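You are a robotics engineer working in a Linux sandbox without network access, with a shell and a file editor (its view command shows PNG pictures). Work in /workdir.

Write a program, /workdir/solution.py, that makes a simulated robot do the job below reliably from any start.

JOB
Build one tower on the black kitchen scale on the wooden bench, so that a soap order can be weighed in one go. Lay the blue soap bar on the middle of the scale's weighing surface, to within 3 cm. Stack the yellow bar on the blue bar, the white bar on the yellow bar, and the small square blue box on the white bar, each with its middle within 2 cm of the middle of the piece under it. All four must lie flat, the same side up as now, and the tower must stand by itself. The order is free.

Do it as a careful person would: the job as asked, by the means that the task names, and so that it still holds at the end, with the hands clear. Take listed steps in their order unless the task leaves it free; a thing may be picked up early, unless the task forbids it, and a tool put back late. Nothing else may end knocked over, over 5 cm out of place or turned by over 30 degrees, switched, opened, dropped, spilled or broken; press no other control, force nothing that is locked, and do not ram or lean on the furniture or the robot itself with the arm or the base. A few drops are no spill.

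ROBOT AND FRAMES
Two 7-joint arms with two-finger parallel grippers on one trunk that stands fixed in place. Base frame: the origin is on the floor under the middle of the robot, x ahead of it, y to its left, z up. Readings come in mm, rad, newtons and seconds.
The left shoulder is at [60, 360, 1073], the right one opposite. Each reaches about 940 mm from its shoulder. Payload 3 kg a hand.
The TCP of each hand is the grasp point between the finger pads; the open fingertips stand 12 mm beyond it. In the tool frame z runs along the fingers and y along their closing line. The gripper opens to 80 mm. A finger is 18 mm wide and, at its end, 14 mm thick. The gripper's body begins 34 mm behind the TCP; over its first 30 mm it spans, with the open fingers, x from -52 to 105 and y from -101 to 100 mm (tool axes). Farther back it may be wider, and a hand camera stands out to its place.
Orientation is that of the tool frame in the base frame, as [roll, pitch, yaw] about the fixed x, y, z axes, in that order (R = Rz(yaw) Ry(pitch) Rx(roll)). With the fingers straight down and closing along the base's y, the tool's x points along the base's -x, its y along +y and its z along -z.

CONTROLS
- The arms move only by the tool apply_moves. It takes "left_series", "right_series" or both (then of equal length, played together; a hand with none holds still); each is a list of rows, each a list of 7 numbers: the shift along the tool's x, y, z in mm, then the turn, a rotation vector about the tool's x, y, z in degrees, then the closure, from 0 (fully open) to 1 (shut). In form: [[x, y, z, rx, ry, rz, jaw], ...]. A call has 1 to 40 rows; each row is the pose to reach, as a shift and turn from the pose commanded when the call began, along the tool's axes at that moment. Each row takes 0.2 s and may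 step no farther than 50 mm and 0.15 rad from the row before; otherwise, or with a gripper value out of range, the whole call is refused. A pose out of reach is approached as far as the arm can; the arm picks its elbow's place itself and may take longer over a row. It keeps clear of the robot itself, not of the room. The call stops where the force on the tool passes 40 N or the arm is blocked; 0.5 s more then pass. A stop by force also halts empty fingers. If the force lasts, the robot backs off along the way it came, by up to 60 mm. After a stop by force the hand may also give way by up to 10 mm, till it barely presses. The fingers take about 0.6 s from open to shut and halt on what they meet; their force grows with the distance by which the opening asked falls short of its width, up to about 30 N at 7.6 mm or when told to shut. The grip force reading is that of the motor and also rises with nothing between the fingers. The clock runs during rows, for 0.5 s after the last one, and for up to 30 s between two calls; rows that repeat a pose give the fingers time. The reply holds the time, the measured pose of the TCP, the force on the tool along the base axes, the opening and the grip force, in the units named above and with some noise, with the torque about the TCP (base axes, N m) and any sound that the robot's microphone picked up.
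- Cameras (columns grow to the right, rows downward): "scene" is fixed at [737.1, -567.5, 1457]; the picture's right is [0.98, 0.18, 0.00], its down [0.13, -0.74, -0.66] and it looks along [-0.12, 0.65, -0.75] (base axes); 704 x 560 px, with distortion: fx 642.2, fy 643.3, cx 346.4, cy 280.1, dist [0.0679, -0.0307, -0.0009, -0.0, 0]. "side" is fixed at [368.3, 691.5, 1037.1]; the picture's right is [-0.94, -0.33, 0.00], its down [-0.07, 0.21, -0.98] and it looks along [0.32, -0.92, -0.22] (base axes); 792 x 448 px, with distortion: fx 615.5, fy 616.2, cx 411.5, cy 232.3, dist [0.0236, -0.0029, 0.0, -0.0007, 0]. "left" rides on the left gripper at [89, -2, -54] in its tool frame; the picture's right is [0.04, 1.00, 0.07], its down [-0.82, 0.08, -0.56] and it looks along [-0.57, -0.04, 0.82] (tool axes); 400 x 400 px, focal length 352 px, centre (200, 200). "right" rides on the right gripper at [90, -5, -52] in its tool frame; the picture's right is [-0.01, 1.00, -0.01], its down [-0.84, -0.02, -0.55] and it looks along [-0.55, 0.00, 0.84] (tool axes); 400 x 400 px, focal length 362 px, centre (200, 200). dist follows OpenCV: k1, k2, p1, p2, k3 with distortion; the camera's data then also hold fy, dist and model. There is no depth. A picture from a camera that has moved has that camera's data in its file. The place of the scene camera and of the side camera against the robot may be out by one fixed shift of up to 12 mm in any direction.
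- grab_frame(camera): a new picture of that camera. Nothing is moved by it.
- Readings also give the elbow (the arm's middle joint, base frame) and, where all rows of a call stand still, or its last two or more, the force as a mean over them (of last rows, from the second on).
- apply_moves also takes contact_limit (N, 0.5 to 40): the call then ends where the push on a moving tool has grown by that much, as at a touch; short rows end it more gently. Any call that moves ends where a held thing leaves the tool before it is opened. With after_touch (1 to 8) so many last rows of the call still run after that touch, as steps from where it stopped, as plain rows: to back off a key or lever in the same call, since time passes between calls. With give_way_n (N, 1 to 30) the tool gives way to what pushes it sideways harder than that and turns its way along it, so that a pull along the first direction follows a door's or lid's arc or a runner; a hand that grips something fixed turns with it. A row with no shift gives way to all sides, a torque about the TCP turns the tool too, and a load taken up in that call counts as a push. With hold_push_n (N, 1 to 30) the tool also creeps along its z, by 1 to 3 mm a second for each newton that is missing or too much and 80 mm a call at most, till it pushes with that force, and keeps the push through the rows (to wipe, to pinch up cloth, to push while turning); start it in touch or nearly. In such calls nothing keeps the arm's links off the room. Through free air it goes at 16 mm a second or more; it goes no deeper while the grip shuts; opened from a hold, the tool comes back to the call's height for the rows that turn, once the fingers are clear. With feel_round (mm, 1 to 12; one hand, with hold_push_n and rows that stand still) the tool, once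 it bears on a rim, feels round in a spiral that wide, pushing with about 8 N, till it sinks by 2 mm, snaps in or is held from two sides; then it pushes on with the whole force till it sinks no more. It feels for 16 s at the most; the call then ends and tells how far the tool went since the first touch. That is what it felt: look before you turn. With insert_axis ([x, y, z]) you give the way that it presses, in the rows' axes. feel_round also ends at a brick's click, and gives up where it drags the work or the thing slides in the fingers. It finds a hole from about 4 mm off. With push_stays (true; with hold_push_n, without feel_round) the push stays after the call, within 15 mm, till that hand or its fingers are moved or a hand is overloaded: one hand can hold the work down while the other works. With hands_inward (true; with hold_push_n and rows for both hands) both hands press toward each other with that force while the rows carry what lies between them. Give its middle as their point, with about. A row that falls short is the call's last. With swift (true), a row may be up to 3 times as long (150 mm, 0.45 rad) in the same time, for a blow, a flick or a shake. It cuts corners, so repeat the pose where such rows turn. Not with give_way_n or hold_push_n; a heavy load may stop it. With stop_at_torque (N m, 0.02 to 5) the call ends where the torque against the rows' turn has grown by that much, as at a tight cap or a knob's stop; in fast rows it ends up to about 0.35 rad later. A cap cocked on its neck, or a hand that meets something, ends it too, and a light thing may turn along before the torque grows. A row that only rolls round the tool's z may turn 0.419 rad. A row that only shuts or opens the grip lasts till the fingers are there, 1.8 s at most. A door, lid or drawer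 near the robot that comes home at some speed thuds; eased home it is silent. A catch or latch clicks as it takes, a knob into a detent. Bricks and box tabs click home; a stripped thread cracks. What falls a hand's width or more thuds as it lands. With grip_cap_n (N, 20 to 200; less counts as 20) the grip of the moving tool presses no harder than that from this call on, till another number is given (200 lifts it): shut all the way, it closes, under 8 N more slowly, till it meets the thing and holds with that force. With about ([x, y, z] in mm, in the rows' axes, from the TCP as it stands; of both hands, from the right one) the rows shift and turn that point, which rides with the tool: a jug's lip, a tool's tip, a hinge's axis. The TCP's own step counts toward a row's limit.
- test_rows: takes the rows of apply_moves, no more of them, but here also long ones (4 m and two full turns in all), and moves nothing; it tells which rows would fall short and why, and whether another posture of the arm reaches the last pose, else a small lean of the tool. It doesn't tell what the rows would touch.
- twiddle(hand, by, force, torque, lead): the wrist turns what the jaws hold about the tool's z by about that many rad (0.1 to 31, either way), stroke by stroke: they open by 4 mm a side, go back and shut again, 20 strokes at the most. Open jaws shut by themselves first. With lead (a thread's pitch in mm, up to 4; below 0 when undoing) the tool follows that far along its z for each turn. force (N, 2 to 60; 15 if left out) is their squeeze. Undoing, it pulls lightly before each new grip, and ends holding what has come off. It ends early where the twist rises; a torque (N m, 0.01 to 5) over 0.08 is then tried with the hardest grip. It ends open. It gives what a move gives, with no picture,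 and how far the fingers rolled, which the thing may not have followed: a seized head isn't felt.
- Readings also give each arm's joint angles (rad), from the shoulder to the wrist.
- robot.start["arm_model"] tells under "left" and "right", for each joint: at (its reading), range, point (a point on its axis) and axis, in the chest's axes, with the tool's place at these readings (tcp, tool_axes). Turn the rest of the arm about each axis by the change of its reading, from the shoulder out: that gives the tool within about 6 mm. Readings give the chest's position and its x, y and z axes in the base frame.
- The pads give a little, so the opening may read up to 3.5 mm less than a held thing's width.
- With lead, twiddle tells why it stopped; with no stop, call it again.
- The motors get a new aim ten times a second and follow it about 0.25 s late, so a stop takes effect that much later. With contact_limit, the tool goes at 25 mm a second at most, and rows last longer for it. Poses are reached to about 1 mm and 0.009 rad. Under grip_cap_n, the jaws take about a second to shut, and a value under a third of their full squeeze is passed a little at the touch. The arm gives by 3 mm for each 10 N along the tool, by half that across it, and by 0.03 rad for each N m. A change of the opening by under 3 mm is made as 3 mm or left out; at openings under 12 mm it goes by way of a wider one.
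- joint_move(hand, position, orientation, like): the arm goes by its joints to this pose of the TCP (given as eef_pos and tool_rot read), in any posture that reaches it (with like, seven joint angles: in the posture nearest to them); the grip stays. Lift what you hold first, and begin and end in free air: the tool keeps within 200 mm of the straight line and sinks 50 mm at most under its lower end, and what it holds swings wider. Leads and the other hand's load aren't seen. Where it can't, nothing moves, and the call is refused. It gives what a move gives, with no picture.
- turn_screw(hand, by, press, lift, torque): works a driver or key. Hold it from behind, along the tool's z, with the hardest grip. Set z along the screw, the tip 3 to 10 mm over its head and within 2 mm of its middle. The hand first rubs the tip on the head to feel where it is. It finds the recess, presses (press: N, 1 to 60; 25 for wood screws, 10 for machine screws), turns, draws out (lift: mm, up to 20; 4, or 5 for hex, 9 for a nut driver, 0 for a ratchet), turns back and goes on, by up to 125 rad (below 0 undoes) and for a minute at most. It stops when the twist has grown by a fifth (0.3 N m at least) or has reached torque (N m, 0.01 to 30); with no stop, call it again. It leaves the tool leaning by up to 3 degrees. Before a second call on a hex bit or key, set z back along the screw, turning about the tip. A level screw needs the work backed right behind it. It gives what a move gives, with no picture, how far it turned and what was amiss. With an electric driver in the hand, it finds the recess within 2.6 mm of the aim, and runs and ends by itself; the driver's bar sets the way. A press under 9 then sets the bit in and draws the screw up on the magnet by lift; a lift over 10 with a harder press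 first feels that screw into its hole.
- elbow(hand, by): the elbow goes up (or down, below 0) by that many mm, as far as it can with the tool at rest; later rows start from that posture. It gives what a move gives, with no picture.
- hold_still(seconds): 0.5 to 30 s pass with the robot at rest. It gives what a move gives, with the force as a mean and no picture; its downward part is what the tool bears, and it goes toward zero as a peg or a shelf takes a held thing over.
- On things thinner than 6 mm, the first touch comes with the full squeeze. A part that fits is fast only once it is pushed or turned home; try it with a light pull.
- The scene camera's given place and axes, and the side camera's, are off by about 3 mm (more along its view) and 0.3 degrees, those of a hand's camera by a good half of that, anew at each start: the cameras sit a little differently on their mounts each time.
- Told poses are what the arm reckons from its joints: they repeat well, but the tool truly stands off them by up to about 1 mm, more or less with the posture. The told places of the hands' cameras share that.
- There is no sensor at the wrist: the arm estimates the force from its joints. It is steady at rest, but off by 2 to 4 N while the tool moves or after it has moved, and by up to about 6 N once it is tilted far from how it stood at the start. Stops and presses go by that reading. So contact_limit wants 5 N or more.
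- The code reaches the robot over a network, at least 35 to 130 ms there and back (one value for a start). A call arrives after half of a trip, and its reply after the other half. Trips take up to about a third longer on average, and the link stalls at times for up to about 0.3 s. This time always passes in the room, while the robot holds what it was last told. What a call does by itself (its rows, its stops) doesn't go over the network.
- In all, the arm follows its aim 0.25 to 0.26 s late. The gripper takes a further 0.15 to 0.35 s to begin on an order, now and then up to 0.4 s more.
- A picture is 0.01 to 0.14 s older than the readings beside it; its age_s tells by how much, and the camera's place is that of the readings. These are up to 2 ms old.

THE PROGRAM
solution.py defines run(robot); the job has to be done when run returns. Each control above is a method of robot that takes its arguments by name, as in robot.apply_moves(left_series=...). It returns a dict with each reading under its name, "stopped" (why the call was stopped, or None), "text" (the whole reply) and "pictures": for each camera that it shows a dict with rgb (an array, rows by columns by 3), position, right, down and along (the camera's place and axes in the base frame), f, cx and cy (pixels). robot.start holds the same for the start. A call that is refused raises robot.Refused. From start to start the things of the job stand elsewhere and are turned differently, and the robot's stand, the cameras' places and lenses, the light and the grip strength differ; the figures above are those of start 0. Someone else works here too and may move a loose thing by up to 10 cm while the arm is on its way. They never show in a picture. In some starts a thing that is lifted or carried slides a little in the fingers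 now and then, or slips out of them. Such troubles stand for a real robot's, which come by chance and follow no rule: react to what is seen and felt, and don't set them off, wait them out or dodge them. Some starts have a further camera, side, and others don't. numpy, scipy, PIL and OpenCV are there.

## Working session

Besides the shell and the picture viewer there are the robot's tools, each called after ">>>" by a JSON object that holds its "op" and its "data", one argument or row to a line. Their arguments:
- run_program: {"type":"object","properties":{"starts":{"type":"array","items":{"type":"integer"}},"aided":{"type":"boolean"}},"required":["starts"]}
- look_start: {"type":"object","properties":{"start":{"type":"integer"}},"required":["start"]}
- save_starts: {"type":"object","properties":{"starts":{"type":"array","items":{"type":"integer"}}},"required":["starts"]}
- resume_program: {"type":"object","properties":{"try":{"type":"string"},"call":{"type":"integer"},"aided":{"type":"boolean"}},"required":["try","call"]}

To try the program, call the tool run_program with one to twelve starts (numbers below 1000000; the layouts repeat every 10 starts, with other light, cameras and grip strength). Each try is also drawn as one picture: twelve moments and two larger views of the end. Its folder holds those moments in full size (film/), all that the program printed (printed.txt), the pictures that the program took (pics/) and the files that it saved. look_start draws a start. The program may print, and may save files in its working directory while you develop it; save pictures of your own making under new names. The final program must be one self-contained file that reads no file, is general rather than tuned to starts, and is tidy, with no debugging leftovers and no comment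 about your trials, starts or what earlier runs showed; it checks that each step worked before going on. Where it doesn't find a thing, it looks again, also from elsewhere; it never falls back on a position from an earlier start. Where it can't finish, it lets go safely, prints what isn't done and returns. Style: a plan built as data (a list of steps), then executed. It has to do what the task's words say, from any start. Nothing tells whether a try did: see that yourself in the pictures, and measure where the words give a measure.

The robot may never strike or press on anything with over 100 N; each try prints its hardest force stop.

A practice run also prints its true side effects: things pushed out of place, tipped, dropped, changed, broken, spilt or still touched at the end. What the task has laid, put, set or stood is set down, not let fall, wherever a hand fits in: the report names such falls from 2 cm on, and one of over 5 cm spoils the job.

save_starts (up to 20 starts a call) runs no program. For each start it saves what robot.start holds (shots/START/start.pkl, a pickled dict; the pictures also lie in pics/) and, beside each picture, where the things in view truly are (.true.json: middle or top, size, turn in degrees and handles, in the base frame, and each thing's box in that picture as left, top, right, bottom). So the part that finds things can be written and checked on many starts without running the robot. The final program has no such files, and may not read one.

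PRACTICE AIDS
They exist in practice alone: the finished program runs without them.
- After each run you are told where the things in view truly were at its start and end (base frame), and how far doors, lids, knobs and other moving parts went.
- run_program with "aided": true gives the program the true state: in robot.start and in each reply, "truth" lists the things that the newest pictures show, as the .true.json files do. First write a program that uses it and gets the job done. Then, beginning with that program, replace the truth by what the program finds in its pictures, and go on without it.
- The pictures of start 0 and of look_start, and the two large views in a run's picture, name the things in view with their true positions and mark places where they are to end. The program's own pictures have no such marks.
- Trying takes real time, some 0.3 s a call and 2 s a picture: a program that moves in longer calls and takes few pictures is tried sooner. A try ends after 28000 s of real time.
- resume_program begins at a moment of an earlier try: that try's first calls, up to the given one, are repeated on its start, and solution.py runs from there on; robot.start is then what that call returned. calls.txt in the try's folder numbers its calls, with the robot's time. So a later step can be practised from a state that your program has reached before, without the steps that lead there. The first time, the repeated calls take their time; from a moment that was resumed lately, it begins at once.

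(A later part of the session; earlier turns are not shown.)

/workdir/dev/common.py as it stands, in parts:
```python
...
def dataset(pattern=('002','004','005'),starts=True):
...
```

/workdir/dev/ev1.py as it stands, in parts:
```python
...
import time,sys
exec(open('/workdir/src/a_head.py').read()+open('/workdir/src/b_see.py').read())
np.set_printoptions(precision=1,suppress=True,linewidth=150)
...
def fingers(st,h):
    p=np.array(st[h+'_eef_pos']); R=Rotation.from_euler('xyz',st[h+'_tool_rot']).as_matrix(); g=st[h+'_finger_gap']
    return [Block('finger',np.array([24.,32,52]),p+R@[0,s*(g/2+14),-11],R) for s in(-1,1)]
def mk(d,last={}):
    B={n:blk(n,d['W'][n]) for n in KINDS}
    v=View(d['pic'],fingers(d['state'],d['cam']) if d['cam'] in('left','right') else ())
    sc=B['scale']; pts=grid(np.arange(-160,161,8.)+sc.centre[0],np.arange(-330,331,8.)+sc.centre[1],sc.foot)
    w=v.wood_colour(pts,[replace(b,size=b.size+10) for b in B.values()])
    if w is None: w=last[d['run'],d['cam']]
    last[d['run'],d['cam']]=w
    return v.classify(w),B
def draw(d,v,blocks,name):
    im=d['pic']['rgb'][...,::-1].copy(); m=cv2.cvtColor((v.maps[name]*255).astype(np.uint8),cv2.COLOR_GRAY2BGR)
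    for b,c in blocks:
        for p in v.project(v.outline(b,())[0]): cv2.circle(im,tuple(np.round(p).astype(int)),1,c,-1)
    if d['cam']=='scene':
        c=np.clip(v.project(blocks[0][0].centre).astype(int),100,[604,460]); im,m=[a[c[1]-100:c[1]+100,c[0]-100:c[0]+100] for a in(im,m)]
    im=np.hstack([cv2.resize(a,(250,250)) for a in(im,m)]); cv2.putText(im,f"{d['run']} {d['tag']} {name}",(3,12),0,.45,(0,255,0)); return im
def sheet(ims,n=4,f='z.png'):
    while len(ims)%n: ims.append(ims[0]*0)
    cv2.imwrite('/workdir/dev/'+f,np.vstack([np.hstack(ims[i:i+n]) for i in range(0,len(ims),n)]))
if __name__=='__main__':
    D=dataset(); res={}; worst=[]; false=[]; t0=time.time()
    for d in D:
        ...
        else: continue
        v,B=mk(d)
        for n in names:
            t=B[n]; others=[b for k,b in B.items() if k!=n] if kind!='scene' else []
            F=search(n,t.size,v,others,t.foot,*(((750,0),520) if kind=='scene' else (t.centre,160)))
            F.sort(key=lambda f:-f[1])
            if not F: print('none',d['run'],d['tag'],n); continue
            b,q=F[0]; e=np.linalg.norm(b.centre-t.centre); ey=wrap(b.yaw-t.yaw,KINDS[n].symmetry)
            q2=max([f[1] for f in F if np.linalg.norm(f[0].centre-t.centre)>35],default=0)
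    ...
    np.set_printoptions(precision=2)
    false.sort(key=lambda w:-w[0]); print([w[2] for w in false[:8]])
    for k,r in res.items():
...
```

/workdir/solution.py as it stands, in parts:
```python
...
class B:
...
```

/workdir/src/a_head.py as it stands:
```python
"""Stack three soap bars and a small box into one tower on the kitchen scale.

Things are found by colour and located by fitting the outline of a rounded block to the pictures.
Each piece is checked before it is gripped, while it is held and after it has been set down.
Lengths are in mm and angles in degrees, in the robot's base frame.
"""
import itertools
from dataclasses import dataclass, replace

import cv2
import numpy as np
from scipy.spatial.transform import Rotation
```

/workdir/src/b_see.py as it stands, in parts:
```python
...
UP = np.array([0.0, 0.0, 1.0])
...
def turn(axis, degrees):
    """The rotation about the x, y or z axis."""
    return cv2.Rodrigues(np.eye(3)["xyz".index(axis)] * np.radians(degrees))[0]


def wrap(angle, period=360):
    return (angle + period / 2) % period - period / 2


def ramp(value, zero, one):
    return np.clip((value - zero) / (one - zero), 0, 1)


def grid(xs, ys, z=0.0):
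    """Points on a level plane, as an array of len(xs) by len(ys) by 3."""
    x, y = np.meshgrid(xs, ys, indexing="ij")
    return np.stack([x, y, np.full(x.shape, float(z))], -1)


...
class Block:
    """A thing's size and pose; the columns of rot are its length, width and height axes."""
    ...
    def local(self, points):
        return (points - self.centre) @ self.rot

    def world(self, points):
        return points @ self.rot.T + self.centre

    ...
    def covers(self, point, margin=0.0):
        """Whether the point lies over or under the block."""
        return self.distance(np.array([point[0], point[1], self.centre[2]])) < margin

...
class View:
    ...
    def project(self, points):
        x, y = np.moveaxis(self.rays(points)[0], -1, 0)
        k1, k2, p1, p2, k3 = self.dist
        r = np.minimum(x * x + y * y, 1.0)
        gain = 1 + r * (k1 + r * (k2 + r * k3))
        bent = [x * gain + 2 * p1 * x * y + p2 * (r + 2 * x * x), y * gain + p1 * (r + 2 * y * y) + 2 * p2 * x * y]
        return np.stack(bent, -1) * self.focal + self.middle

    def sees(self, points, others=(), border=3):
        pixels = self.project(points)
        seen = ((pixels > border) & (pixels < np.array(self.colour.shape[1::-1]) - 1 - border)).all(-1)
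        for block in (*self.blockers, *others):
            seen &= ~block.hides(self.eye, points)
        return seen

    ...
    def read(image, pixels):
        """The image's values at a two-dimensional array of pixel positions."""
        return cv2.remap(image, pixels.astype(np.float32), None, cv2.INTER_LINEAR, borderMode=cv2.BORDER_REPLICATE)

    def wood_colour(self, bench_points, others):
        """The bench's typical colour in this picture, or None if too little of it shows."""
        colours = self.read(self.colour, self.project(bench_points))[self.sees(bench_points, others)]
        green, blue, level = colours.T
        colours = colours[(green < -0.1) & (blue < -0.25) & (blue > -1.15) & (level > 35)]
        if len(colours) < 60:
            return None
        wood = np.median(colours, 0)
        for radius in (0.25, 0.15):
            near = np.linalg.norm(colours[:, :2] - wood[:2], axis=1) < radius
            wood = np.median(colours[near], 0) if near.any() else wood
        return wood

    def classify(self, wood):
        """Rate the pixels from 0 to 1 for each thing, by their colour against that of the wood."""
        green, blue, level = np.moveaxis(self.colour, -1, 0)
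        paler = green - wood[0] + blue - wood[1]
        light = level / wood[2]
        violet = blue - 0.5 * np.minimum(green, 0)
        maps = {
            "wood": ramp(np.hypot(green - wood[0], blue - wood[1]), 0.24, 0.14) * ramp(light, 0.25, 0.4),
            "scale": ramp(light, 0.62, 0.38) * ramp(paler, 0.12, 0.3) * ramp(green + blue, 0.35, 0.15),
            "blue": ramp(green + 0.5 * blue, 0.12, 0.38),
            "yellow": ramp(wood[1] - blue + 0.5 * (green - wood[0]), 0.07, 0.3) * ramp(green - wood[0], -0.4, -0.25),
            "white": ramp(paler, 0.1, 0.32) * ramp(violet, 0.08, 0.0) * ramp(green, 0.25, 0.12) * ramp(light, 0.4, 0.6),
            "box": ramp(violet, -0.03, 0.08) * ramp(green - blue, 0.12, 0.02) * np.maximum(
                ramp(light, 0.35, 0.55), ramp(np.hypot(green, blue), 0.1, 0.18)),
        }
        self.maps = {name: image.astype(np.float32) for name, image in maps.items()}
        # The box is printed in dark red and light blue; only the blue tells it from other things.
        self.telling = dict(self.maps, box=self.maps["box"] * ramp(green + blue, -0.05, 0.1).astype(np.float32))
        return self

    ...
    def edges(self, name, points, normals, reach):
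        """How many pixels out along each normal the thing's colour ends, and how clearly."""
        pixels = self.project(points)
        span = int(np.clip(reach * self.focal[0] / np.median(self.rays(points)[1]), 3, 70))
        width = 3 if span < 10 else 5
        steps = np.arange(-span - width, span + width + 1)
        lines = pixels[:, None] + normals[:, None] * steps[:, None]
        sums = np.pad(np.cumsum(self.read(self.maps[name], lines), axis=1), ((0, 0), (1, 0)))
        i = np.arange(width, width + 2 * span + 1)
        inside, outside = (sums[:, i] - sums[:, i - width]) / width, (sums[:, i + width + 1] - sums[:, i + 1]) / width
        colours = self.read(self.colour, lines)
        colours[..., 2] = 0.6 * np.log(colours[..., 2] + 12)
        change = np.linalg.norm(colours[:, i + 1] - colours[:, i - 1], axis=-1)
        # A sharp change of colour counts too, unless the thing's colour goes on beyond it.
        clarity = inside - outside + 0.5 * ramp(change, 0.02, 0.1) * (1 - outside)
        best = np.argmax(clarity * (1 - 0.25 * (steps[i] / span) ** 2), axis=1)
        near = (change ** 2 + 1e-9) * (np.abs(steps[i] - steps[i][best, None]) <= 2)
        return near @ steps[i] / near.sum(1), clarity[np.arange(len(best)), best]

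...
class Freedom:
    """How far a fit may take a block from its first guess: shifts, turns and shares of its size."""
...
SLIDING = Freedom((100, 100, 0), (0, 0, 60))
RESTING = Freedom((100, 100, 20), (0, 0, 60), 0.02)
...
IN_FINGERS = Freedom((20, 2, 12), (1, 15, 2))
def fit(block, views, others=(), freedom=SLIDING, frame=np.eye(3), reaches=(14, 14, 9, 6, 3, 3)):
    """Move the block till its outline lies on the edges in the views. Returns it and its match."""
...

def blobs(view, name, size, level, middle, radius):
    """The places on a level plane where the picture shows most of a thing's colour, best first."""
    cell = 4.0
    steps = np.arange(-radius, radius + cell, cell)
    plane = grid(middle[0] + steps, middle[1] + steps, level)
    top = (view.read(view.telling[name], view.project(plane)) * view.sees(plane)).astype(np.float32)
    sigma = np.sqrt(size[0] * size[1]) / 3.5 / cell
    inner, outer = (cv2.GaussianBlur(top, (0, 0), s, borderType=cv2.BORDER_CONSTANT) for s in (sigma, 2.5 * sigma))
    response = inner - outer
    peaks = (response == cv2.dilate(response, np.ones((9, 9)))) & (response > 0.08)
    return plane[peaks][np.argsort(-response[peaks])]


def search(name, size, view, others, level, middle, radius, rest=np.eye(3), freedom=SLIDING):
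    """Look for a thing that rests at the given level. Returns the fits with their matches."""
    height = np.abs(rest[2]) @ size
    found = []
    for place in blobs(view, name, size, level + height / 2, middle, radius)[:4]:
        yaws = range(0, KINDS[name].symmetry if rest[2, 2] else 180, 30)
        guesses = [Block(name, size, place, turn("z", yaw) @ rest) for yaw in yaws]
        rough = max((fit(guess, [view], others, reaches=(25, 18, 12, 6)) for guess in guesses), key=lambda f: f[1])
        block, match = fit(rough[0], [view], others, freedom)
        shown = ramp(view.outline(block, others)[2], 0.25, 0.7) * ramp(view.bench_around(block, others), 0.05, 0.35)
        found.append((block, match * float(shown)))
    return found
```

View /workdir/dev/z.png

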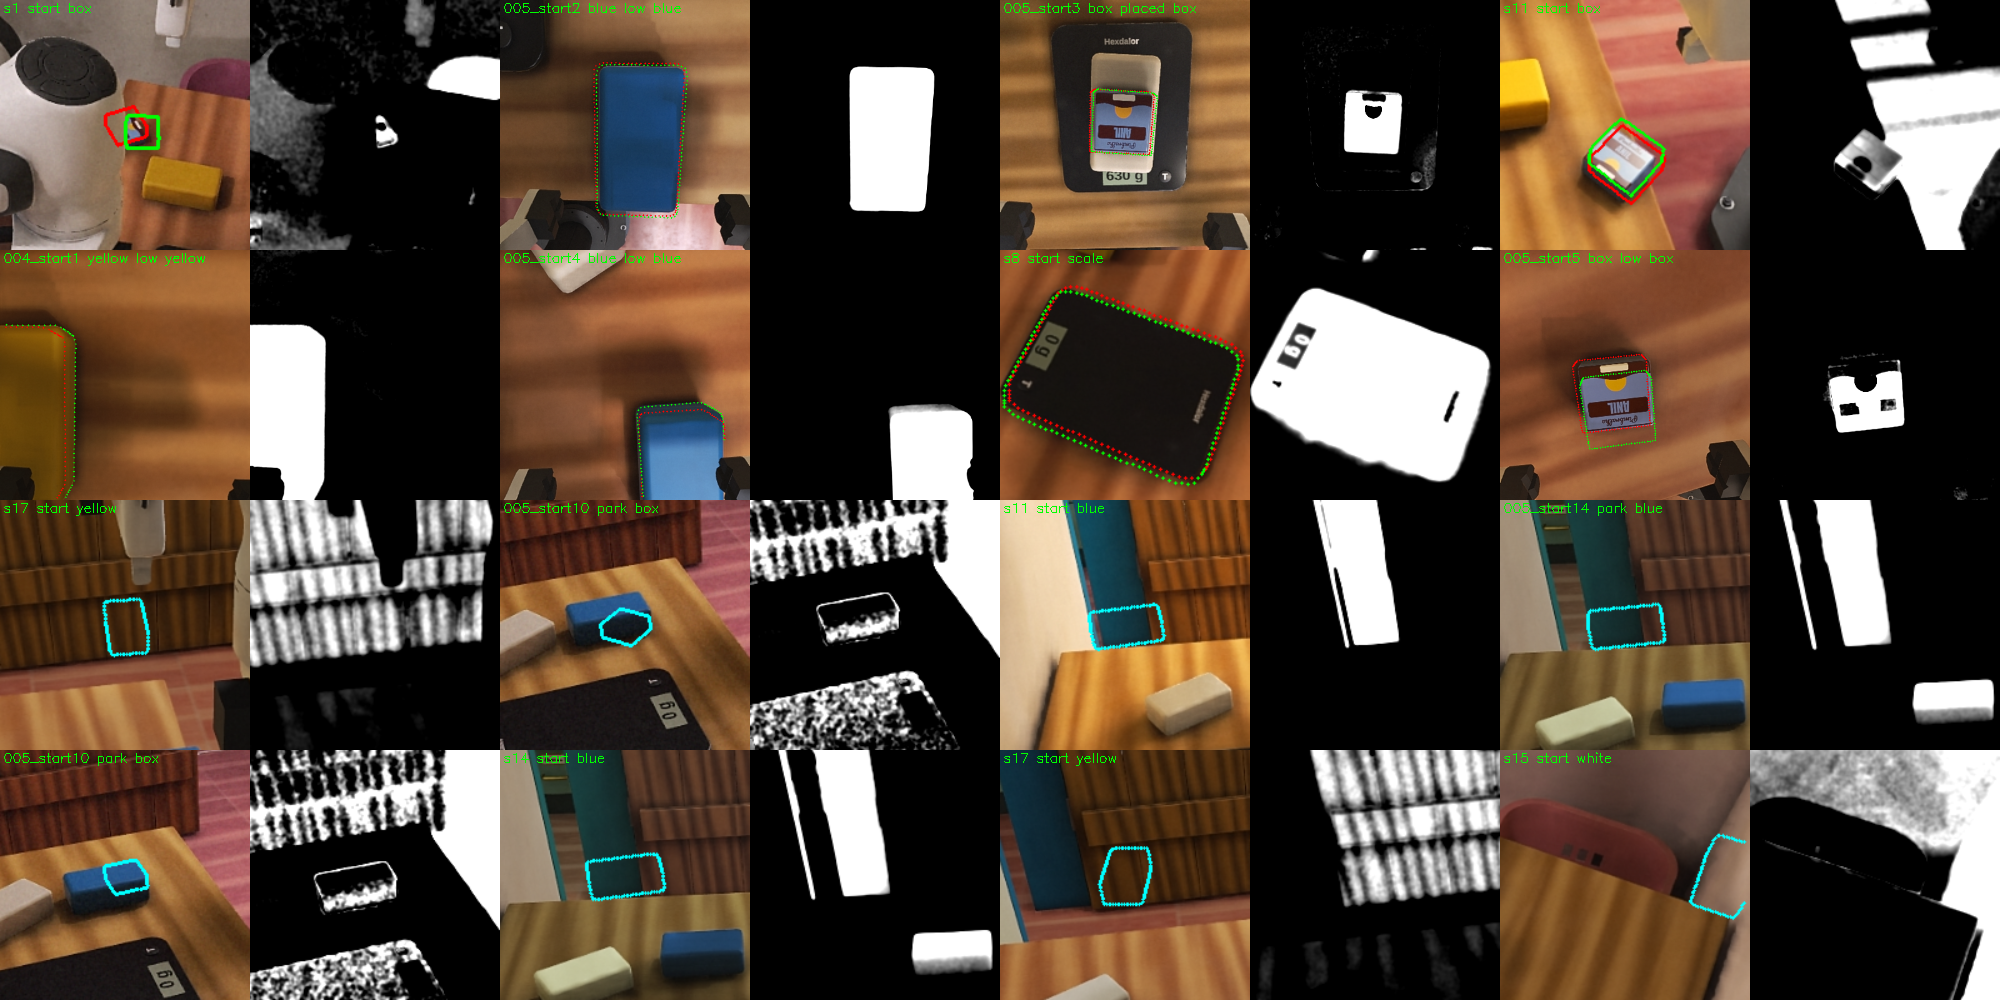

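```bash
cd /workdir/src; python3 - <<'E'
s=open('b_see.py').read()
s=s.replace('''        clarity = inside - outside + 0.5 * ramp(change, 0.02, 0.1) * (1 - outside)
''','''        grain = np.percentile(change, 25)
        clarity = inside - outside + 0.5 * ramp(change, 0.015 + grain, 0.08 + 2 * grain) * (1 - outside)
''')
s=s.replace('''        self.telling = dict(self.maps, box=self.maps["box"] * ramp(green + blue, -0.05, 0.1).astype(np.float32))
''','''        light_blue = maps["box"] * ramp(green, -0.22, -0.1) * ramp(light, 0.3, 0.55)
        self.telling = dict(self.maps, box=light_blue.astype(np.float32))
''')
a=s.index("        maps = {\n"); b=s.index("        self.maps = {name")
s=s[:a]+'''        bluish = ramp(violet, -0.03, 0.08) * ramp(green - blue, 0.12, 0.02)
        dark_red = ramp(blue - wood[1] - 1.3 * (green - wood[0]), 0.12, 0.28) * ramp(green - wood[0], 0.12, 0.04)
        maps = {
            "wood": ramp(np.hypot(green - wood[0], blue - wood[1]), 0.24, 0.14) * ramp(light, 0.25, 0.4),
            "scale": ramp(light, 0.62, 0.38) * ramp(paler, 0.12, 0.3) * ramp(green + blue, 0.35, 0.15),
            "blue": ramp(green + 0.5 * blue, 0.12, 0.38),
            "yellow": ramp(wood[1] - blue + 0.5 * (green - wood[0]), 0.07, 0.3) * ramp(green - wood[0], -0.4, -0.25),
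            "white": ramp(paler, 0.1, 0.32) * ramp(violet, 0.08, 0.0) * ramp(green, 0.25, 0.12) * ramp(light, 0.4, 0.6),
            "box": np.maximum(bluish * np.maximum(ramp(light, 0.35, 0.55), ramp(np.hypot(green, blue), 0.1, 0.18)),
                              dark_red * ramp(light, 0.9, 0.7)),
        }
'''+s[b:]
s=s.replace('''        block, match = fit(rough[0], [view], others, freedom)
''','''        block, match = polish(rough[0], [view], others, freedom)
''')
s=s.replace('''def blobs(''','''def polish(block, views, others, freedom, frame=np.eye(3)):
    """Like fit, but where the result is doubtful it also tries from guesses a little to each side."""
    best = fit(block, views, others, freedom, frame)
    if best[1] < 0.85:
        for nudge in np.array([[1, 0, 0], [-1, 0, 0], [0, 1, 0], [0, -1, 0]]) * 10.0:
            guess = replace(block, centre=best[0].centre + best[0].rot @ nudge, rot=best[0].rot)
            best = max(best, fit(guess, views, others, freedom, frame, (5, 4, 3, 3)), key=lambda f: f[1])
    return best


def blobs(''')
s+='''def find_bench(view, scale):
    """The bench top as a thin block: it runs out from the scale to the first long, sharp edges."""
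    middle = np.array([*scale.centre[:2], scale.foot])

    def edge(outward, half_length):
        start = np.abs(outward @ scale.rot) @ scale.size / 2 + 40
        out = np.arange(start, 600, 2.0)
        across = np.linspace(-half_length, half_length, 50)
        points = middle + out[:, None, None] * outward + across[:, None] * np.cross(UP, outward)
        colours = view.read(view.colour, view.project(points))
        colours[..., 2] = 0.4 * np.log(colours[..., 2] + 12)
        change = np.linalg.norm(colours[4:] - colours[:-4], axis=-1)
        seen = view.sees(points[2:-2])
        strength = np.array([np.percentile(c[s], 35) if s.sum() > 15 else 0.0 for c, s in zip(change, seen)])
        if strength.max() < 0.09:
            return out[-1], 0.0
        first = int(np.argmax(strength >= 0.09))
        peak = first + int(np.argmax(strength[first:first + 4]))
        return out[peak + 2], strength[peak]

    rot = max((turn("z", yaw) for yaw in range(-12, 13)), key=lambda r: edge(r[:, 0], 280)[1])
    far, near = edge(rot[:, 0], 280)[0], edge(-rot[:, 0], 280)[0]
    left, right = edge(rot[:, 1], 150)[0], edge(-rot[:, 1], 150)[0]
    centre = middle + rot @ [(far - near) / 2, (left - right) / 2, -10]
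    return Block("bench", np.array([far + near, left + right, 20.0]), centre, rot)


'''
open('b_see.py','w').write(s)
s=open('../dev/ev1.py').read()
s=s.replace("others=[b for k,b in B.items() if k!=n] if kind!='scene' else []","others=[b for k,b in B.items() if k!=n] if kind!='scene' else list(got.values())")
s=s.replace("        v,B=mk(d)\n","        v,B=mk(d); got={}; bench=None\n")
s=s.replace("(t.centre,160)))\n","(t.centre,160)),freedom=SLIDING if kind=='scene' else RESTING)\n            if bench: F=[f for f in F if bench.covers(f[0].centre,10)]\n")
s=s.replace("            b,q=F[0];","""            got[n]=F[0][0]
            if n=='scale':
                bench=find_bench(v,got[n]); l=bench.local(got[n].centre); E.append([bench.size[0]/2-l[0],bench.size[0]/2+l[0],bench.size[1]/2-l[1],bench.size[1]/2+l[1],wrap(bench.yaw-t.yaw,180)])
            b,q=F[0];""").replace("false=[];","false=[]; E=[];").replace("    false.sort","    print('bench far near left right yaw\\n',np.sort(np.array(E),0).T.round().astype(int))\n    false.sort")
open('../dev/ev1.py','w').write(s)
E
cd ../dev; python3 ev1.py
```

```text
bench far near left right yaw
 [[213 214 215 215 215 215 215 215 215 216 216 216 217 217 217 217 217 217 218 218 218 218 218 218 218 218 218 218 219 219 219 219 220]
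 [215 216 216 217 217 218 218 219 219 219 220 220 220 220 221 221 221 221 221 221 222 222 222 222 223 223 223 224 225 528 573 598 599]
 [385 387 393 393 394 394 394 394 395 395 395 395 396 396 396 397 397 397 397 397 398 398 399 400 401 403 404 599 599 599 600 600 600]
 [376 376 377 382 384 384 385 387 598 598 598 598 598 599 599 599 599 599 599 599 599 599 599 599 599 599 599 599 599 600 600 600 600]
 [ -1  -1  -1  -1  -1  -1  -1  -1  -1  -1  -1  -1  -1  -1  -1  -1  -1  -1  -1  -1  -1  -1  -1  -1  -1  -1  -1  -1  -1  -1  -1  -1   0]]
['box 0.58 [435.  37. 734.]', 'box 0.57 [ 557. -160.  768.]', 'scale 0.55 [ 428. -365.  753.]', 'white 0.53 [468. -33. 770.]', 'box 0.44 [550.  60. 764.]', 'scale 0.40 [ 448. -228.  750.]', 'scale 0.40 [ 446. -190.  750.]', 'scale 0.39 [ 447. -190.  750.]']
('scene', 'scale') 33 err [ 7.81 15.79] yaw [0.37 2.37] q [0.62 0.74 0.89] false 0.55
('scene', 'blue') 33 err [ 7.72 17.09] yaw [0.35 1.7 ] q [0.74 0.84 0.98] false 0.0
('scene', 'yellow') 33 err [ 8.09 17.36] yaw [0.34 1.29] q [0.88 0.99 1.  ] false 0.0
('scene', 'white') 33 err [ 7.55 18.65] yaw [0.35 0.95] q [0.92 0.97 1.  ] false 0.53
('scene', 'box') 33 err [  7.52 391.44] yaw [ 1.32 40.51] q [0.55 0.76 0.94] false 0.57
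('high', 'blue') 13 err [3.66 7.55] yaw [0.13 0.39] q [1. 1. 1.] false 0.0
('low', 'blue') 15 err [3.25 7.53] yaw [0.25 0.45] q [0.58 1.   1.  ] false 0.0
('placed', 'blue') 13 err [2.71 4.85] yaw [0.22 0.62] q [1. 1. 1.] false 0.0
('high', 'yellow') 15 err [3.13 5.42] yaw [0.19 0.62] q [0.98 1.   1.  ] false 0.0
('low', 'yellow') 18 err [ 3.25 27.13] yaw [0.35 0.93] q [0.52 0.99 1.  ] false 0.0
('placed', 'yellow') 12 err [2.65 4.8 ] yaw [0.24 0.56] q [1. 1. 1.] false 0.0
('high', 'white') 13 err [3.57 5.66] yaw [0.22 0.56] q [1. 1. 1.] false 0.14
('low', 'white') 13 err [1.84 6.35] yaw [0.24 0.49] q [0.8  0.96 1.  ] false 0.0
('placed', 'white') 12 err [2.64 4.71] yaw [0.18 0.52] q [1. 1. 1.] false 0.0
('high', 'box') 12 err [3.58 9.  ] yaw [0.22 0.58] q [0.97 0.97 0.99] false 0.58
('low', 'box') 14 err [ 5.52 12.4 ] yaw [0.29 0.62] q [0.86 0.89 0.94] false 0.44
('placed', 'box') 11 err [ 6.96 19.21] yaw [0.47 1.11] q [0.8  0.87 1.  ] false 0.08
['004_start1 yellow low yellow q=0.52 q2=0.00 e=6.5', 's11 start box q=0.55 q2=0.00 e=8.1', 's1 start box q=0.57 q2=0.57 e=391.4', '005_start4 blue low blue q=0.58 q2=0.00 e=7.3', '005_start8 park scale q=0.62 q2=0.39 e=7.1', '005_start7 park scale q=0.70 q2=0.38 e=4.9', '005_start5 park scale q=0.73 q2=0.38 e=3.4', 's8 start scale q=0.74 q2=0.40 e=9.2']
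38.716328620910645
```

>>> {"op": "save_starts", "data": {
  "starts": [20,21,22,23,24,25,26,27,28,29,30,31,32,33,34,35,36,37,38,39]
}}

```text
shots/20: start.pkl, pics/000_scene.true.json, pics/000_right.true.json, pics/000_left.true.json, pics/000_side.true.json
shots/21: start.pkl, pics/000_scene.true.json, pics/000_right.true.json, pics/000_left.true.json, pics/000_side.true.json
shots/22: start.pkl, pics/000_scene.true.json, pics/000_right.true.json, pics/000_left.true.json, pics/000_side.true.json
shots/23: start.pkl, pics/000_scene.true.json, pics/000_right.true.json, pics/000_left.true.json, pics/000_side.true.json
shots/24: start.pkl, pics/000_scene.true.json, pics/000_right.true.json, pics/000_left.true.json, pics/000_side.true.json
shots/25: start.pkl, pics/000_scene.true.json, pics/000_right.true.json, pics/000_left.true.json, pics/000_side.true.json
shots/26: start.pkl, pics/000_scene.true.json, pics/000_right.true.json, pics/000_left.true.json, pics/000_side.true.json
shots/27: start.pkl, pics/000_scene.true.json, pics/000_right.true.json, pics/000_left.true.json, pics/000_side.true.json
shots/28: start.pkl, pics/000_scene.true.json, pics/000_right.true.json, pics/000_left.true.json, pics/000_side.true.json
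shots/29: start.pkl, pics/000_scene.true.json, pics/000_right.true.json, pics/000_left.true.json, pics/000_side.true.json
shots/30: start.pkl, pics/000_scene.true.json, pics/000_right.true.json, pics/000_left.true.json, pics/000_side.true.json
shots/31: start.pkl, pics/000_scene.true.json, pics/000_right.true.json, pics/000_left.true.json, pics/000_side.true.json
shots/32: start.pkl, pics/000_scene.true.json, pics/000_right.true.json, pics/000_left.true.json, pics/000_side.true.json
shots/33: start.pkl, pics/000_scene.true.json, pics/000_right.true.json, pics/000_left.true.json, pics/000_side.true.json
shots/34: start.pkl, pics/000_scene.true.json, pics/000_right.true.json, pics/000_left.true.json, pics/000_side.true.json
shots/35: start.pkl, pics/000_scene.true.json, pics/000_right.true.json, pics/000_left.true.json, pics/000_side.true.json
shots/36: start.pkl, pics/000_scene.true.json, pics/000_right.true.json, pics/000_left.true.json, pics/000_side.true.json
shots/37: start.pkl, pics/000_scene.true.json, pics/000_right.true.json, pics/000_left.true.json, pics/000_side.true.json
shots/38: start.pkl, pics/000_scene.true.json, pics/000_right.true.json, pics/000_left.true.json, pics/000_side.true.json
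shots/39: start.pkl, pics/000_scene.true.json, pics/000_right.true.json, pics/000_left.true.json, pics/000_side.true.json
```

```bash
cd /workdir/dev; cat > ev2.py <<'E'
from ev1 import *
np.set_printoptions(precision=1,suppress=True)
D=dataset(starts=False); res={}; prev=None; bad=[]
for d in D:
    if d['cam']=='scene': continue
    v,B=mk(d); n,kind=d['tag'].split(); t=B[n]; others=[b for k,b in B.items() if k!=n]
    h=d['cam']; R=Rotation.from_euler('xyz',d['state'][h+'_tool_rot']).as_matrix()
    if kind=='low' and prev and prev[0]==n+' high' and np.linalg.norm(prev[2].centre-t.centre)<2:
        b,q=polish(replace(t,centre=t.centre+[3,3,4]),[v,prev[1]],others,Freedom((100,100,20),(0,0,60),.03))
        res.setdefault(('two',n),[]).append([*(b.centre-t.centre),*(b.size-t.size)[:2],q*100])
        b,q=polish(replace(t,centre=t.centre+[3,3,4]),[v,prev[1]],others,Freedom((100,100,20),(25,25,60),.03))
        res.setdefault(('two6',n),[]).append([*(b.centre-t.centre),b.tilt,q*100])
    if kind in('down','lift','over','set') and d['W'][n]['tilt']<2 and np.linalg.norm(t.centre-d['state'][h+'_eef_pos'])<15:
        b,q=fit(replace(t,centre=t.centre+R@[6,0,-4],rot=cv2.Rodrigues(R[:,1]*.1)[0]@t.rot),[v],[],IN_FINGERS,R)
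        e=[*(b.centre-t.centre),*np.degrees(cv2.Rodrigues(R.T@b.rot@t.rot.T@R)[0].ravel()),q*100]
        res.setdefault(('held',n),[]).append(e); bad.append((q-np.abs(e[:6]).max()/20,draw(d,v,[(t,(0,0,255)),(b,(0,255,0))],n)))
    if kind=='placed' or kind=='over':
        s=B['scale']; b,q=polish(replace(s,centre=s.centre+[5,5,0]),[v],[x for k,x in B.items() if k!='scale'],SLIDING)
        res.setdefault(('scale',kind+n),[]).append([*(b.centre-s.centre),wrap(b.yaw-s.yaw,180),q*100])
    prev=(d['tag'],v,t)
for k,r in sorted(res.items()):
    r=np.array(r); print(k,len(r),'mean',r.mean(0),'sd',r.std(0),'max',np.abs(r[:,:-1]).max(0),'qmin',r[:,-1].min().round())
bad.sort(key=lambda w:w[0]); sheet([w[1] for w in bad[:8]])
E
python3 ev2.py
```

```text
('held', 'blue') 52 mean [-1.9 -0.   0.4 -0.  -3.4  0.3 96. ] sd [1.1 1.5 2.9 0.1 3.6 0.5 9.6] max [4.5 3.5 6.9 0.4 8.7 2.2] qmin 66.0
('held', 'box') 47 mean [-3.5 -1.2 -0.7 -0.1 -3.4  0.  79.8] sd [ 3.6  2.5  7.4  0.7  9.2  1.5 30.5] max [11.9 11.4 21.6  2.4 29.   7.6] qmin 0.0
('held', 'white') 49 mean [-0.4 -0.4 -0.8  0.   0.6  0.  96.1] sd [1.  1.3 2.1 0.1 0.9 0.2 5.8] max [2.1 2.9 6.5 0.2 3.2 0.5] qmin 76.0
('held', 'yellow') 52 mean [-0.7 -0.6 -1.6 -0.1  0.4  0.3 96.2] sd [ 1.4  1.4  1.8  0.1  1.2  0.4 18.8] max [3.  3.2 5.  0.2 4.1 1. ] qmin 0.0
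('scale', 'overblue') 13 mean [ 0.4  1.1  0.   0.1 76.9] sd [ 2.6  5.1  0.   0.6 15.3] max [ 5.2 17.5  0.   1.7] qmin 55.0
('scale', 'overbox') 12 mean [ 2.4 -0.4  0.   0.  89.1] sd [2.2 1.9 0.  0.6 8.4] max [5.5 3.2 0.  1.3] qmin 64.0
('scale', 'overwhite') 12 mean [ 2.3  0.6  0.   0.1 86.8] sd [1.5 1.6 0.  0.3 8.8] max [4.8 3.3 0.  0.8] qmin 61.0
('scale', 'overyellow') 12 mean [ 2.4 -0.9  0.   0.1 82.8] sd [1.9 1.6 0.  0.4 9.2] max [5.5 4.5 0.  0.9] qmin 67.0
('scale', 'placedblue') 13 mean [ 0.8 -0.   0.  -0.  89. ] sd [ 2.   1.8  0.   0.3 16.7] max [5.2 4.2 0.  0.5] qmin 38.0
('scale', 'placedbox') 11 mean [ 0.8 -0.6  0.   0.  93.7] sd [1.8 1.7 0.  0.3 6.1] max [3.6 3.6 0.  0.6] qmin 80.0
('scale', 'placedwhite') 12 mean [ 1.6  0.6  0.  -0.1 89.4] sd [ 4.7  1.6  0.   0.3 15. ] max [16.6  4.2  0.   0.5] qmin 49.0
('scale', 'placedyellow') 12 mean [ 0.7 -0.6  0.   0.  88.5] sd [ 2.   1.7  0.   0.5 11.6] max [4.1 3.1 0.  0.9] qmin 59.0
('two', 'blue') 12 mean [ -0.8   0.   -1.   -0.8  -0.9 100. ] sd [0.9 1.5 2.3 0.5 0.3 0. ] max [2.5 2.9 6.6 1.8 1.6] qmin 100.0
('two', 'box') 11 mean [-0.7 -1.  -0.9 -0.3 -0.5 84.2] sd [1.6 1.4 3.3 0.9 1.6 8.9] max [3.7 3.6 7.1 1.7 4.7] qmin 74.0
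('two', 'white') 13 mean [-0.7 -0.6 -1.5  0.8  0.4 95.8] sd [0.9 1.4 2.1 0.4 0.3 7.3] max [2.3 3.3 7.3 1.3 0.9] qmin 80.0
('two', 'yellow') 13 mean [-0.5 -1.1 -1.7  0.8  0.  97.6] sd [1.1 1.4 1.8 0.6 0.4 7.5] max [2.7 3.1 4.6 2.2 0.7] qmin 72.0
('two6', 'blue') 12 mean [ -0.8   0.   -0.5   1.5 100. ] sd [0.9 1.6 2.4 0.8 0. ] max [2.5 2.8 6.4 3.6] qmin 100.0
('two6', 'box') 11 mean [-1.2 -1.2 -1.3 10.8 87.3] sd [1.3 1.5 3.7 7.5 6.7] max [ 3.4  4.4  6.1 29.4] qmin 78.0
('two6', 'white') 13 mean [-0.7 -0.6 -1.3  0.7 95.4] sd [0.9 1.4 2.2 0.3 7.8] max [2.4 3.3 7.3 1.2] qmin 79.0
('two6', 'yellow') 13 mean [-0.4 -0.9 -1.2  3.2 95.3] sd [ 1.2  1.3  2.2  2.4 10.1] max [ 2.6  2.8  5.  11. ] qmin 68.0
```

View /workdir/dev/z.png

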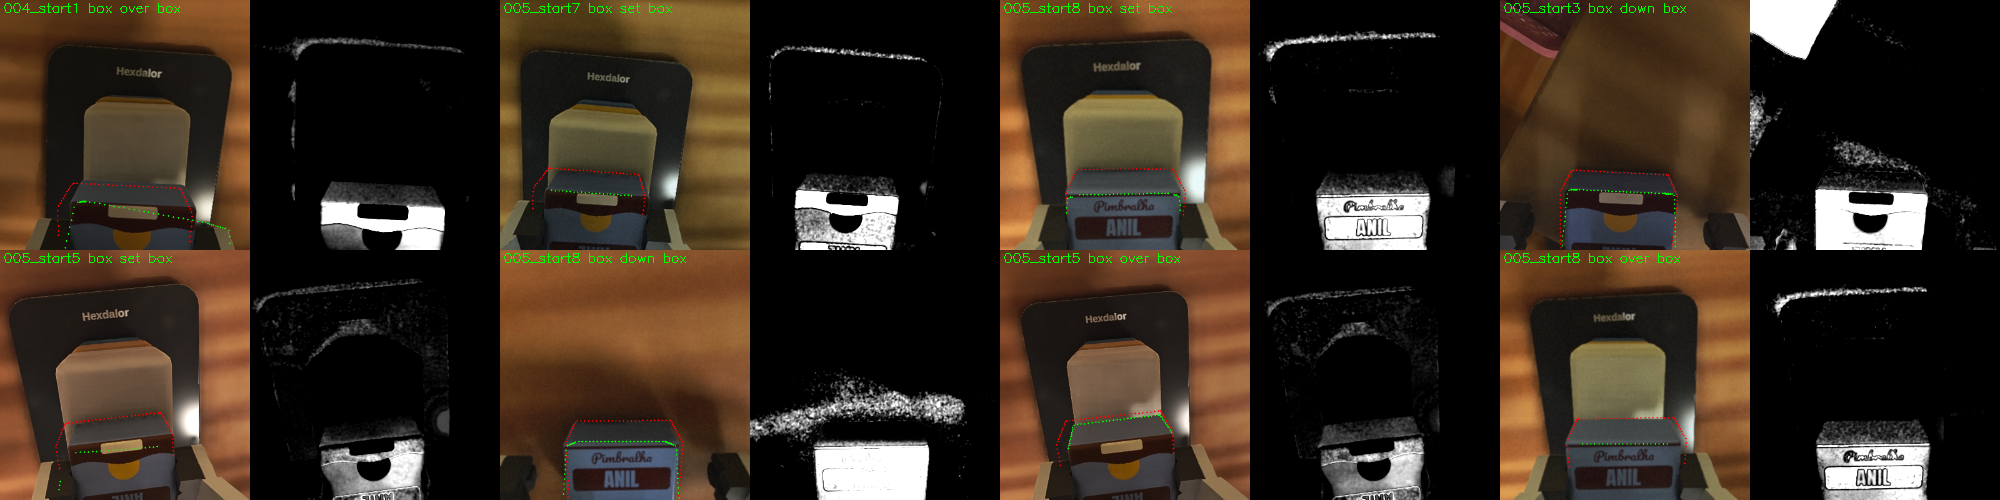

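```bash
cd /workdir/src; python3 - <<'E'
s=open('b_see.py').read()
a=s.index("    def wood_colour("); b=s.index("        bluish = ")
s=s[:a]+'''    def colours_at(self, points, others):
        """The colours at those points of a grid that can be seen."""
        return self.read(self.colour, self.project(points))[self.sees(points, others)]

    def wood_colour(self, bench_points, others):
        """The bench's typical colour in this picture, or None if too little of it shows."""
        colours = self.colours_at(bench_points, others)
        green, blue, level = colours.T
        colours = colours[(green < -0.1) & (blue < -0.25) & (blue > -1.15) & (level > 35)]
        if len(colours) < 60:
            return None
        wood = np.median(colours, 0)
        for radius in (0.25, 0.15):
            near = np.linalg.norm(colours[:, :2] - wood[:2], axis=1) < radius
            wood = np.median(colours[near], 0) if near.any() else wood
        return wood

    def classify(self, wood, things):
        """Rate the pixels from 0 to 1 for each thing, by their colour against that of the wood."""
        green, blue, level = np.moveaxis(self.colour, -1, 0)
        paler = green - wood[0] + blue - wood[1]
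        light = level / wood[2]
        violet = blue - 0.5 * np.minimum(green, 0)
        # In warm light the box's sides are grey: still cooler than the wood or the white bar.
        warm = wood[1] + 0.2
        for bar in (thing for thing in things if thing.name == "white"):
            top = bar.world(grid(np.linspace(-0.4, 0.4, 15), np.linspace(-0.35, 0.35, 9), 0.5) * bar.size)
            colours = self.colours_at(top, [thing for thing in things if thing is not bar])
            if len(colours) > 10:
                warm = max(warm, np.median(colours[:, 1]))
'''+s[b:]
s=s.replace("        bluish = ramp(violet, -0.03, 0.08) * ramp(green - blue, 0.12, 0.02)\n","        bluish = ramp(blue - warm, 0.08, 0.2) * ramp(green - blue, 0.16, 0.06)\n")
s=s.replace('''light_blue = maps["box"] * ramp(green, -0.22, -0.1) * ramp(light, 0.3, 0.55)''','''light_blue = maps["box"] * ramp(violet, -0.03, 0.06) * ramp(green, -0.22, -0.1) * ramp(light, 0.3, 0.55)''')
s=s.replace("ramp(green + 0.5 * blue, 0.12, 0.38)","ramp(green + 0.5 * blue, 0.02, 0.26)")
s=s.replace("np.maximum(ramp(light, 0.35, 0.55), ramp(np.hypot","np.maximum(ramp(light, 0.3, 0.5), ramp(np.hypot")
open('b_see.py','w').write(s)
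s=open('../dev/ev1.py').read()
s=s.replace("v.classify(w),B","v.classify(w,[] if d['tag'] in('start','park') else list(B.values())),B")
open('../dev/ev1.py','w').write(s)
E
cd ../dev; python3 ev2.py | grep -v scale;  python3 ev1.py | tail -20 | cut -c1-420
```

```text
('held', 'blue') 52 mean [-1.5 -0.  -0.  -0.  -2.   0.2 96. ] sd [1.  1.5 2.5 0.1 3.1 0.4 8.6] max [3.6 3.  6.3 0.4 8.2 1.3] qmin 69.0
('held', 'box') 47 mean [-1.2 -1.7  0.6  0.1 -2.5 -0.1 81.9] sd [ 5.1  2.6  9.8  0.5 11.4  1.8 25.3] max [18.2 11.4 25.   2.3 43.7  8.6] qmin 0.0
('held', 'white') 49 mean [-0.4 -0.4 -0.8  0.   0.6  0.  96.1] sd [1.  1.3 2.1 0.1 0.9 0.2 5.8] max [2.1 2.9 6.5 0.2 3.2 0.5] qmin 76.0
('held', 'yellow') 52 mean [-0.7 -0.6 -1.6 -0.1  0.4  0.3 96.2] sd [ 1.4  1.4  1.8  0.1  1.2  0.4 18.8] max [3.  3.2 5.  0.2 4.1 1. ] qmin 0.0
('two', 'blue') 12 mean [ -0.8   0.1  -1.   -0.6  -0.7 100. ] sd [0.9 1.5 2.3 0.5 0.3 0. ] max [2.5 2.9 6.5 1.4 1.3] qmin 100.0
('two', 'box') 11 mean [-0.6 -0.9 -1.6  0.6  0.1 90.8] sd [1.5 1.2 2.  0.5 1.3 7. ] max [4.3 3.2 3.8 1.4 3.5] qmin 79.0
('two', 'white') 13 mean [-0.7 -0.6 -1.5  0.8  0.4 95.8] sd [0.9 1.4 2.1 0.4 0.3 7.3] max [2.3 3.3 7.3 1.3 0.9] qmin 80.0
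('two', 'yellow') 13 mean [-0.5 -1.1 -1.7  0.8  0.  97.6] sd [1.1 1.4 1.8 0.6 0.4 7.5] max [2.7 3.1 4.6 2.2 0.7] qmin 72.0
('two6', 'blue') 12 mean [ -0.8   0.1  -0.5   1.4 100. ] sd [0.9 1.6 2.4 0.8 0. ] max [2.5 2.8 6.3 3.5] qmin 100.0
('two6', 'box') 11 mean [-0.9 -1.1 -2.3  5.7 90.8] sd [1.4 1.4 2.  4.3 7.8] max [ 3.   3.7  5.2 13.7] qmin 79.0
('two6', 'white') 13 mean [-0.7 -0.6 -1.3  0.7 95.4] sd [0.9 1.4 2.2 0.3 7.8] max [2.4 3.3 7.3 1.2] qmin 79.0
('two6', 'yellow') 13 mean [-0.4 -0.9 -1.2  3.2 95.3] sd [ 1.2  1.3  2.2  2.4 10.1] max [ 2.6  2.8  5.  11. ] qmin 68.0
['box 0.59 [441.  40. 732.]', 'box 0.57 [ 557. -159.  768.]', 'white 0.55 [636. 313. 769.]', 'scale 0.55 [ 428. -365.  753.]', 'white 0.53 [468. -33. 770.]', 'white 0.49 [1031. -244.  768.]', 'box 0.41 [453.  96. 707.]', 'scale 0.40 [ 448. -228.  750.]']
('scene', 'scale') 53 err [ 7.81 15.79] yaw [0.45 2.37] q [0.62 0.76 0.88] false 0.55
('scene', 'blue') 53 err [ 7.59 18.45] yaw [0.36 2.5 ] q [0.87 0.98 1.  ] false 0.05
('scene', 'yellow') 53 err [ 8.08 17.36] yaw [0.42 1.31] q [0.88 1.   1.  ] false 0.16
('scene', 'white') 53 err [ 7.35 18.65] yaw [0.35 0.95] q [0.92 0.97 1.  ] false 0.55
('scene', 'box') 53 err [  7.68 461.23] yaw [ 1.18 41.88] q [0.   0.73 0.96] false 0.57
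('high', 'blue') 13 err [3.25 7.1 ] yaw [0.13 0.47] q [1. 1. 1.] false 0.0
('low', 'blue') 15 err [3.31 7.18] yaw [0.26 0.48] q [0.56 1.   1.  ] false 0.0
('placed', 'blue') 13 err [2.6  4.41] yaw [0.22 0.62] q [1. 1. 1.] false 0.0
('high', 'yellow') 15 err [3.13 5.42] yaw [0.19 0.62] q [0.98 1.   1.  ] false 0.0
('low', 'yellow') 18 err [ 3.25 27.13] yaw [0.35 0.93] q [0.52 0.99 1.  ] false 0.0
('placed', 'yellow') 12 err [2.65 4.8 ] yaw [0.24 0.56] q [1. 1. 1.] false 0.0
('high', 'white') 13 err [3.57 5.66] yaw [0.22 0.56] q [1. 1. 1.] false 0.14
('low', 'white') 13 err [1.84 6.35] yaw [0.24 0.49] q [0.8  0.96 1.  ] false 0.0
('placed', 'white') 12 err [2.64 4.71] yaw [0.18 0.52] q [1. 1. 1.] false 0.0
('high', 'box') 12 err [ 5.34 11.02] yaw [0.25 1.06] q [0.93 0.94 0.99] false 0.59
('low', 'box') 14 err [ 3.34 12.99] yaw [0.34 0.72] q [0.86 0.89 0.97] false 0.36
('placed', 'box') 11 err [ 5.66 25.01] yaw [0.38 1.62] q [0.8  0.89 0.98] false 0.0
['s16 start box q=0.00 q2=0.00 e=461.2', '004_start1 yellow low yellow q=0.52 q2=0.00 e=6.5', '005_start4 blue low blue q=0.56 q2=0.00 e=6.9', 's1 start box q=0.57 q2=0.57 e=391.2', '005_start8 park scale q=0.62 q2=0.39 e=7.1', 's24 start box q=0.66 q2=0.00 e=5.2', '005_start7 park scale q=0.70 q2=0.38 e=4.9', 's11 start box q=0.71 q2=0.00 e=7.6']
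58.398876428604126
```

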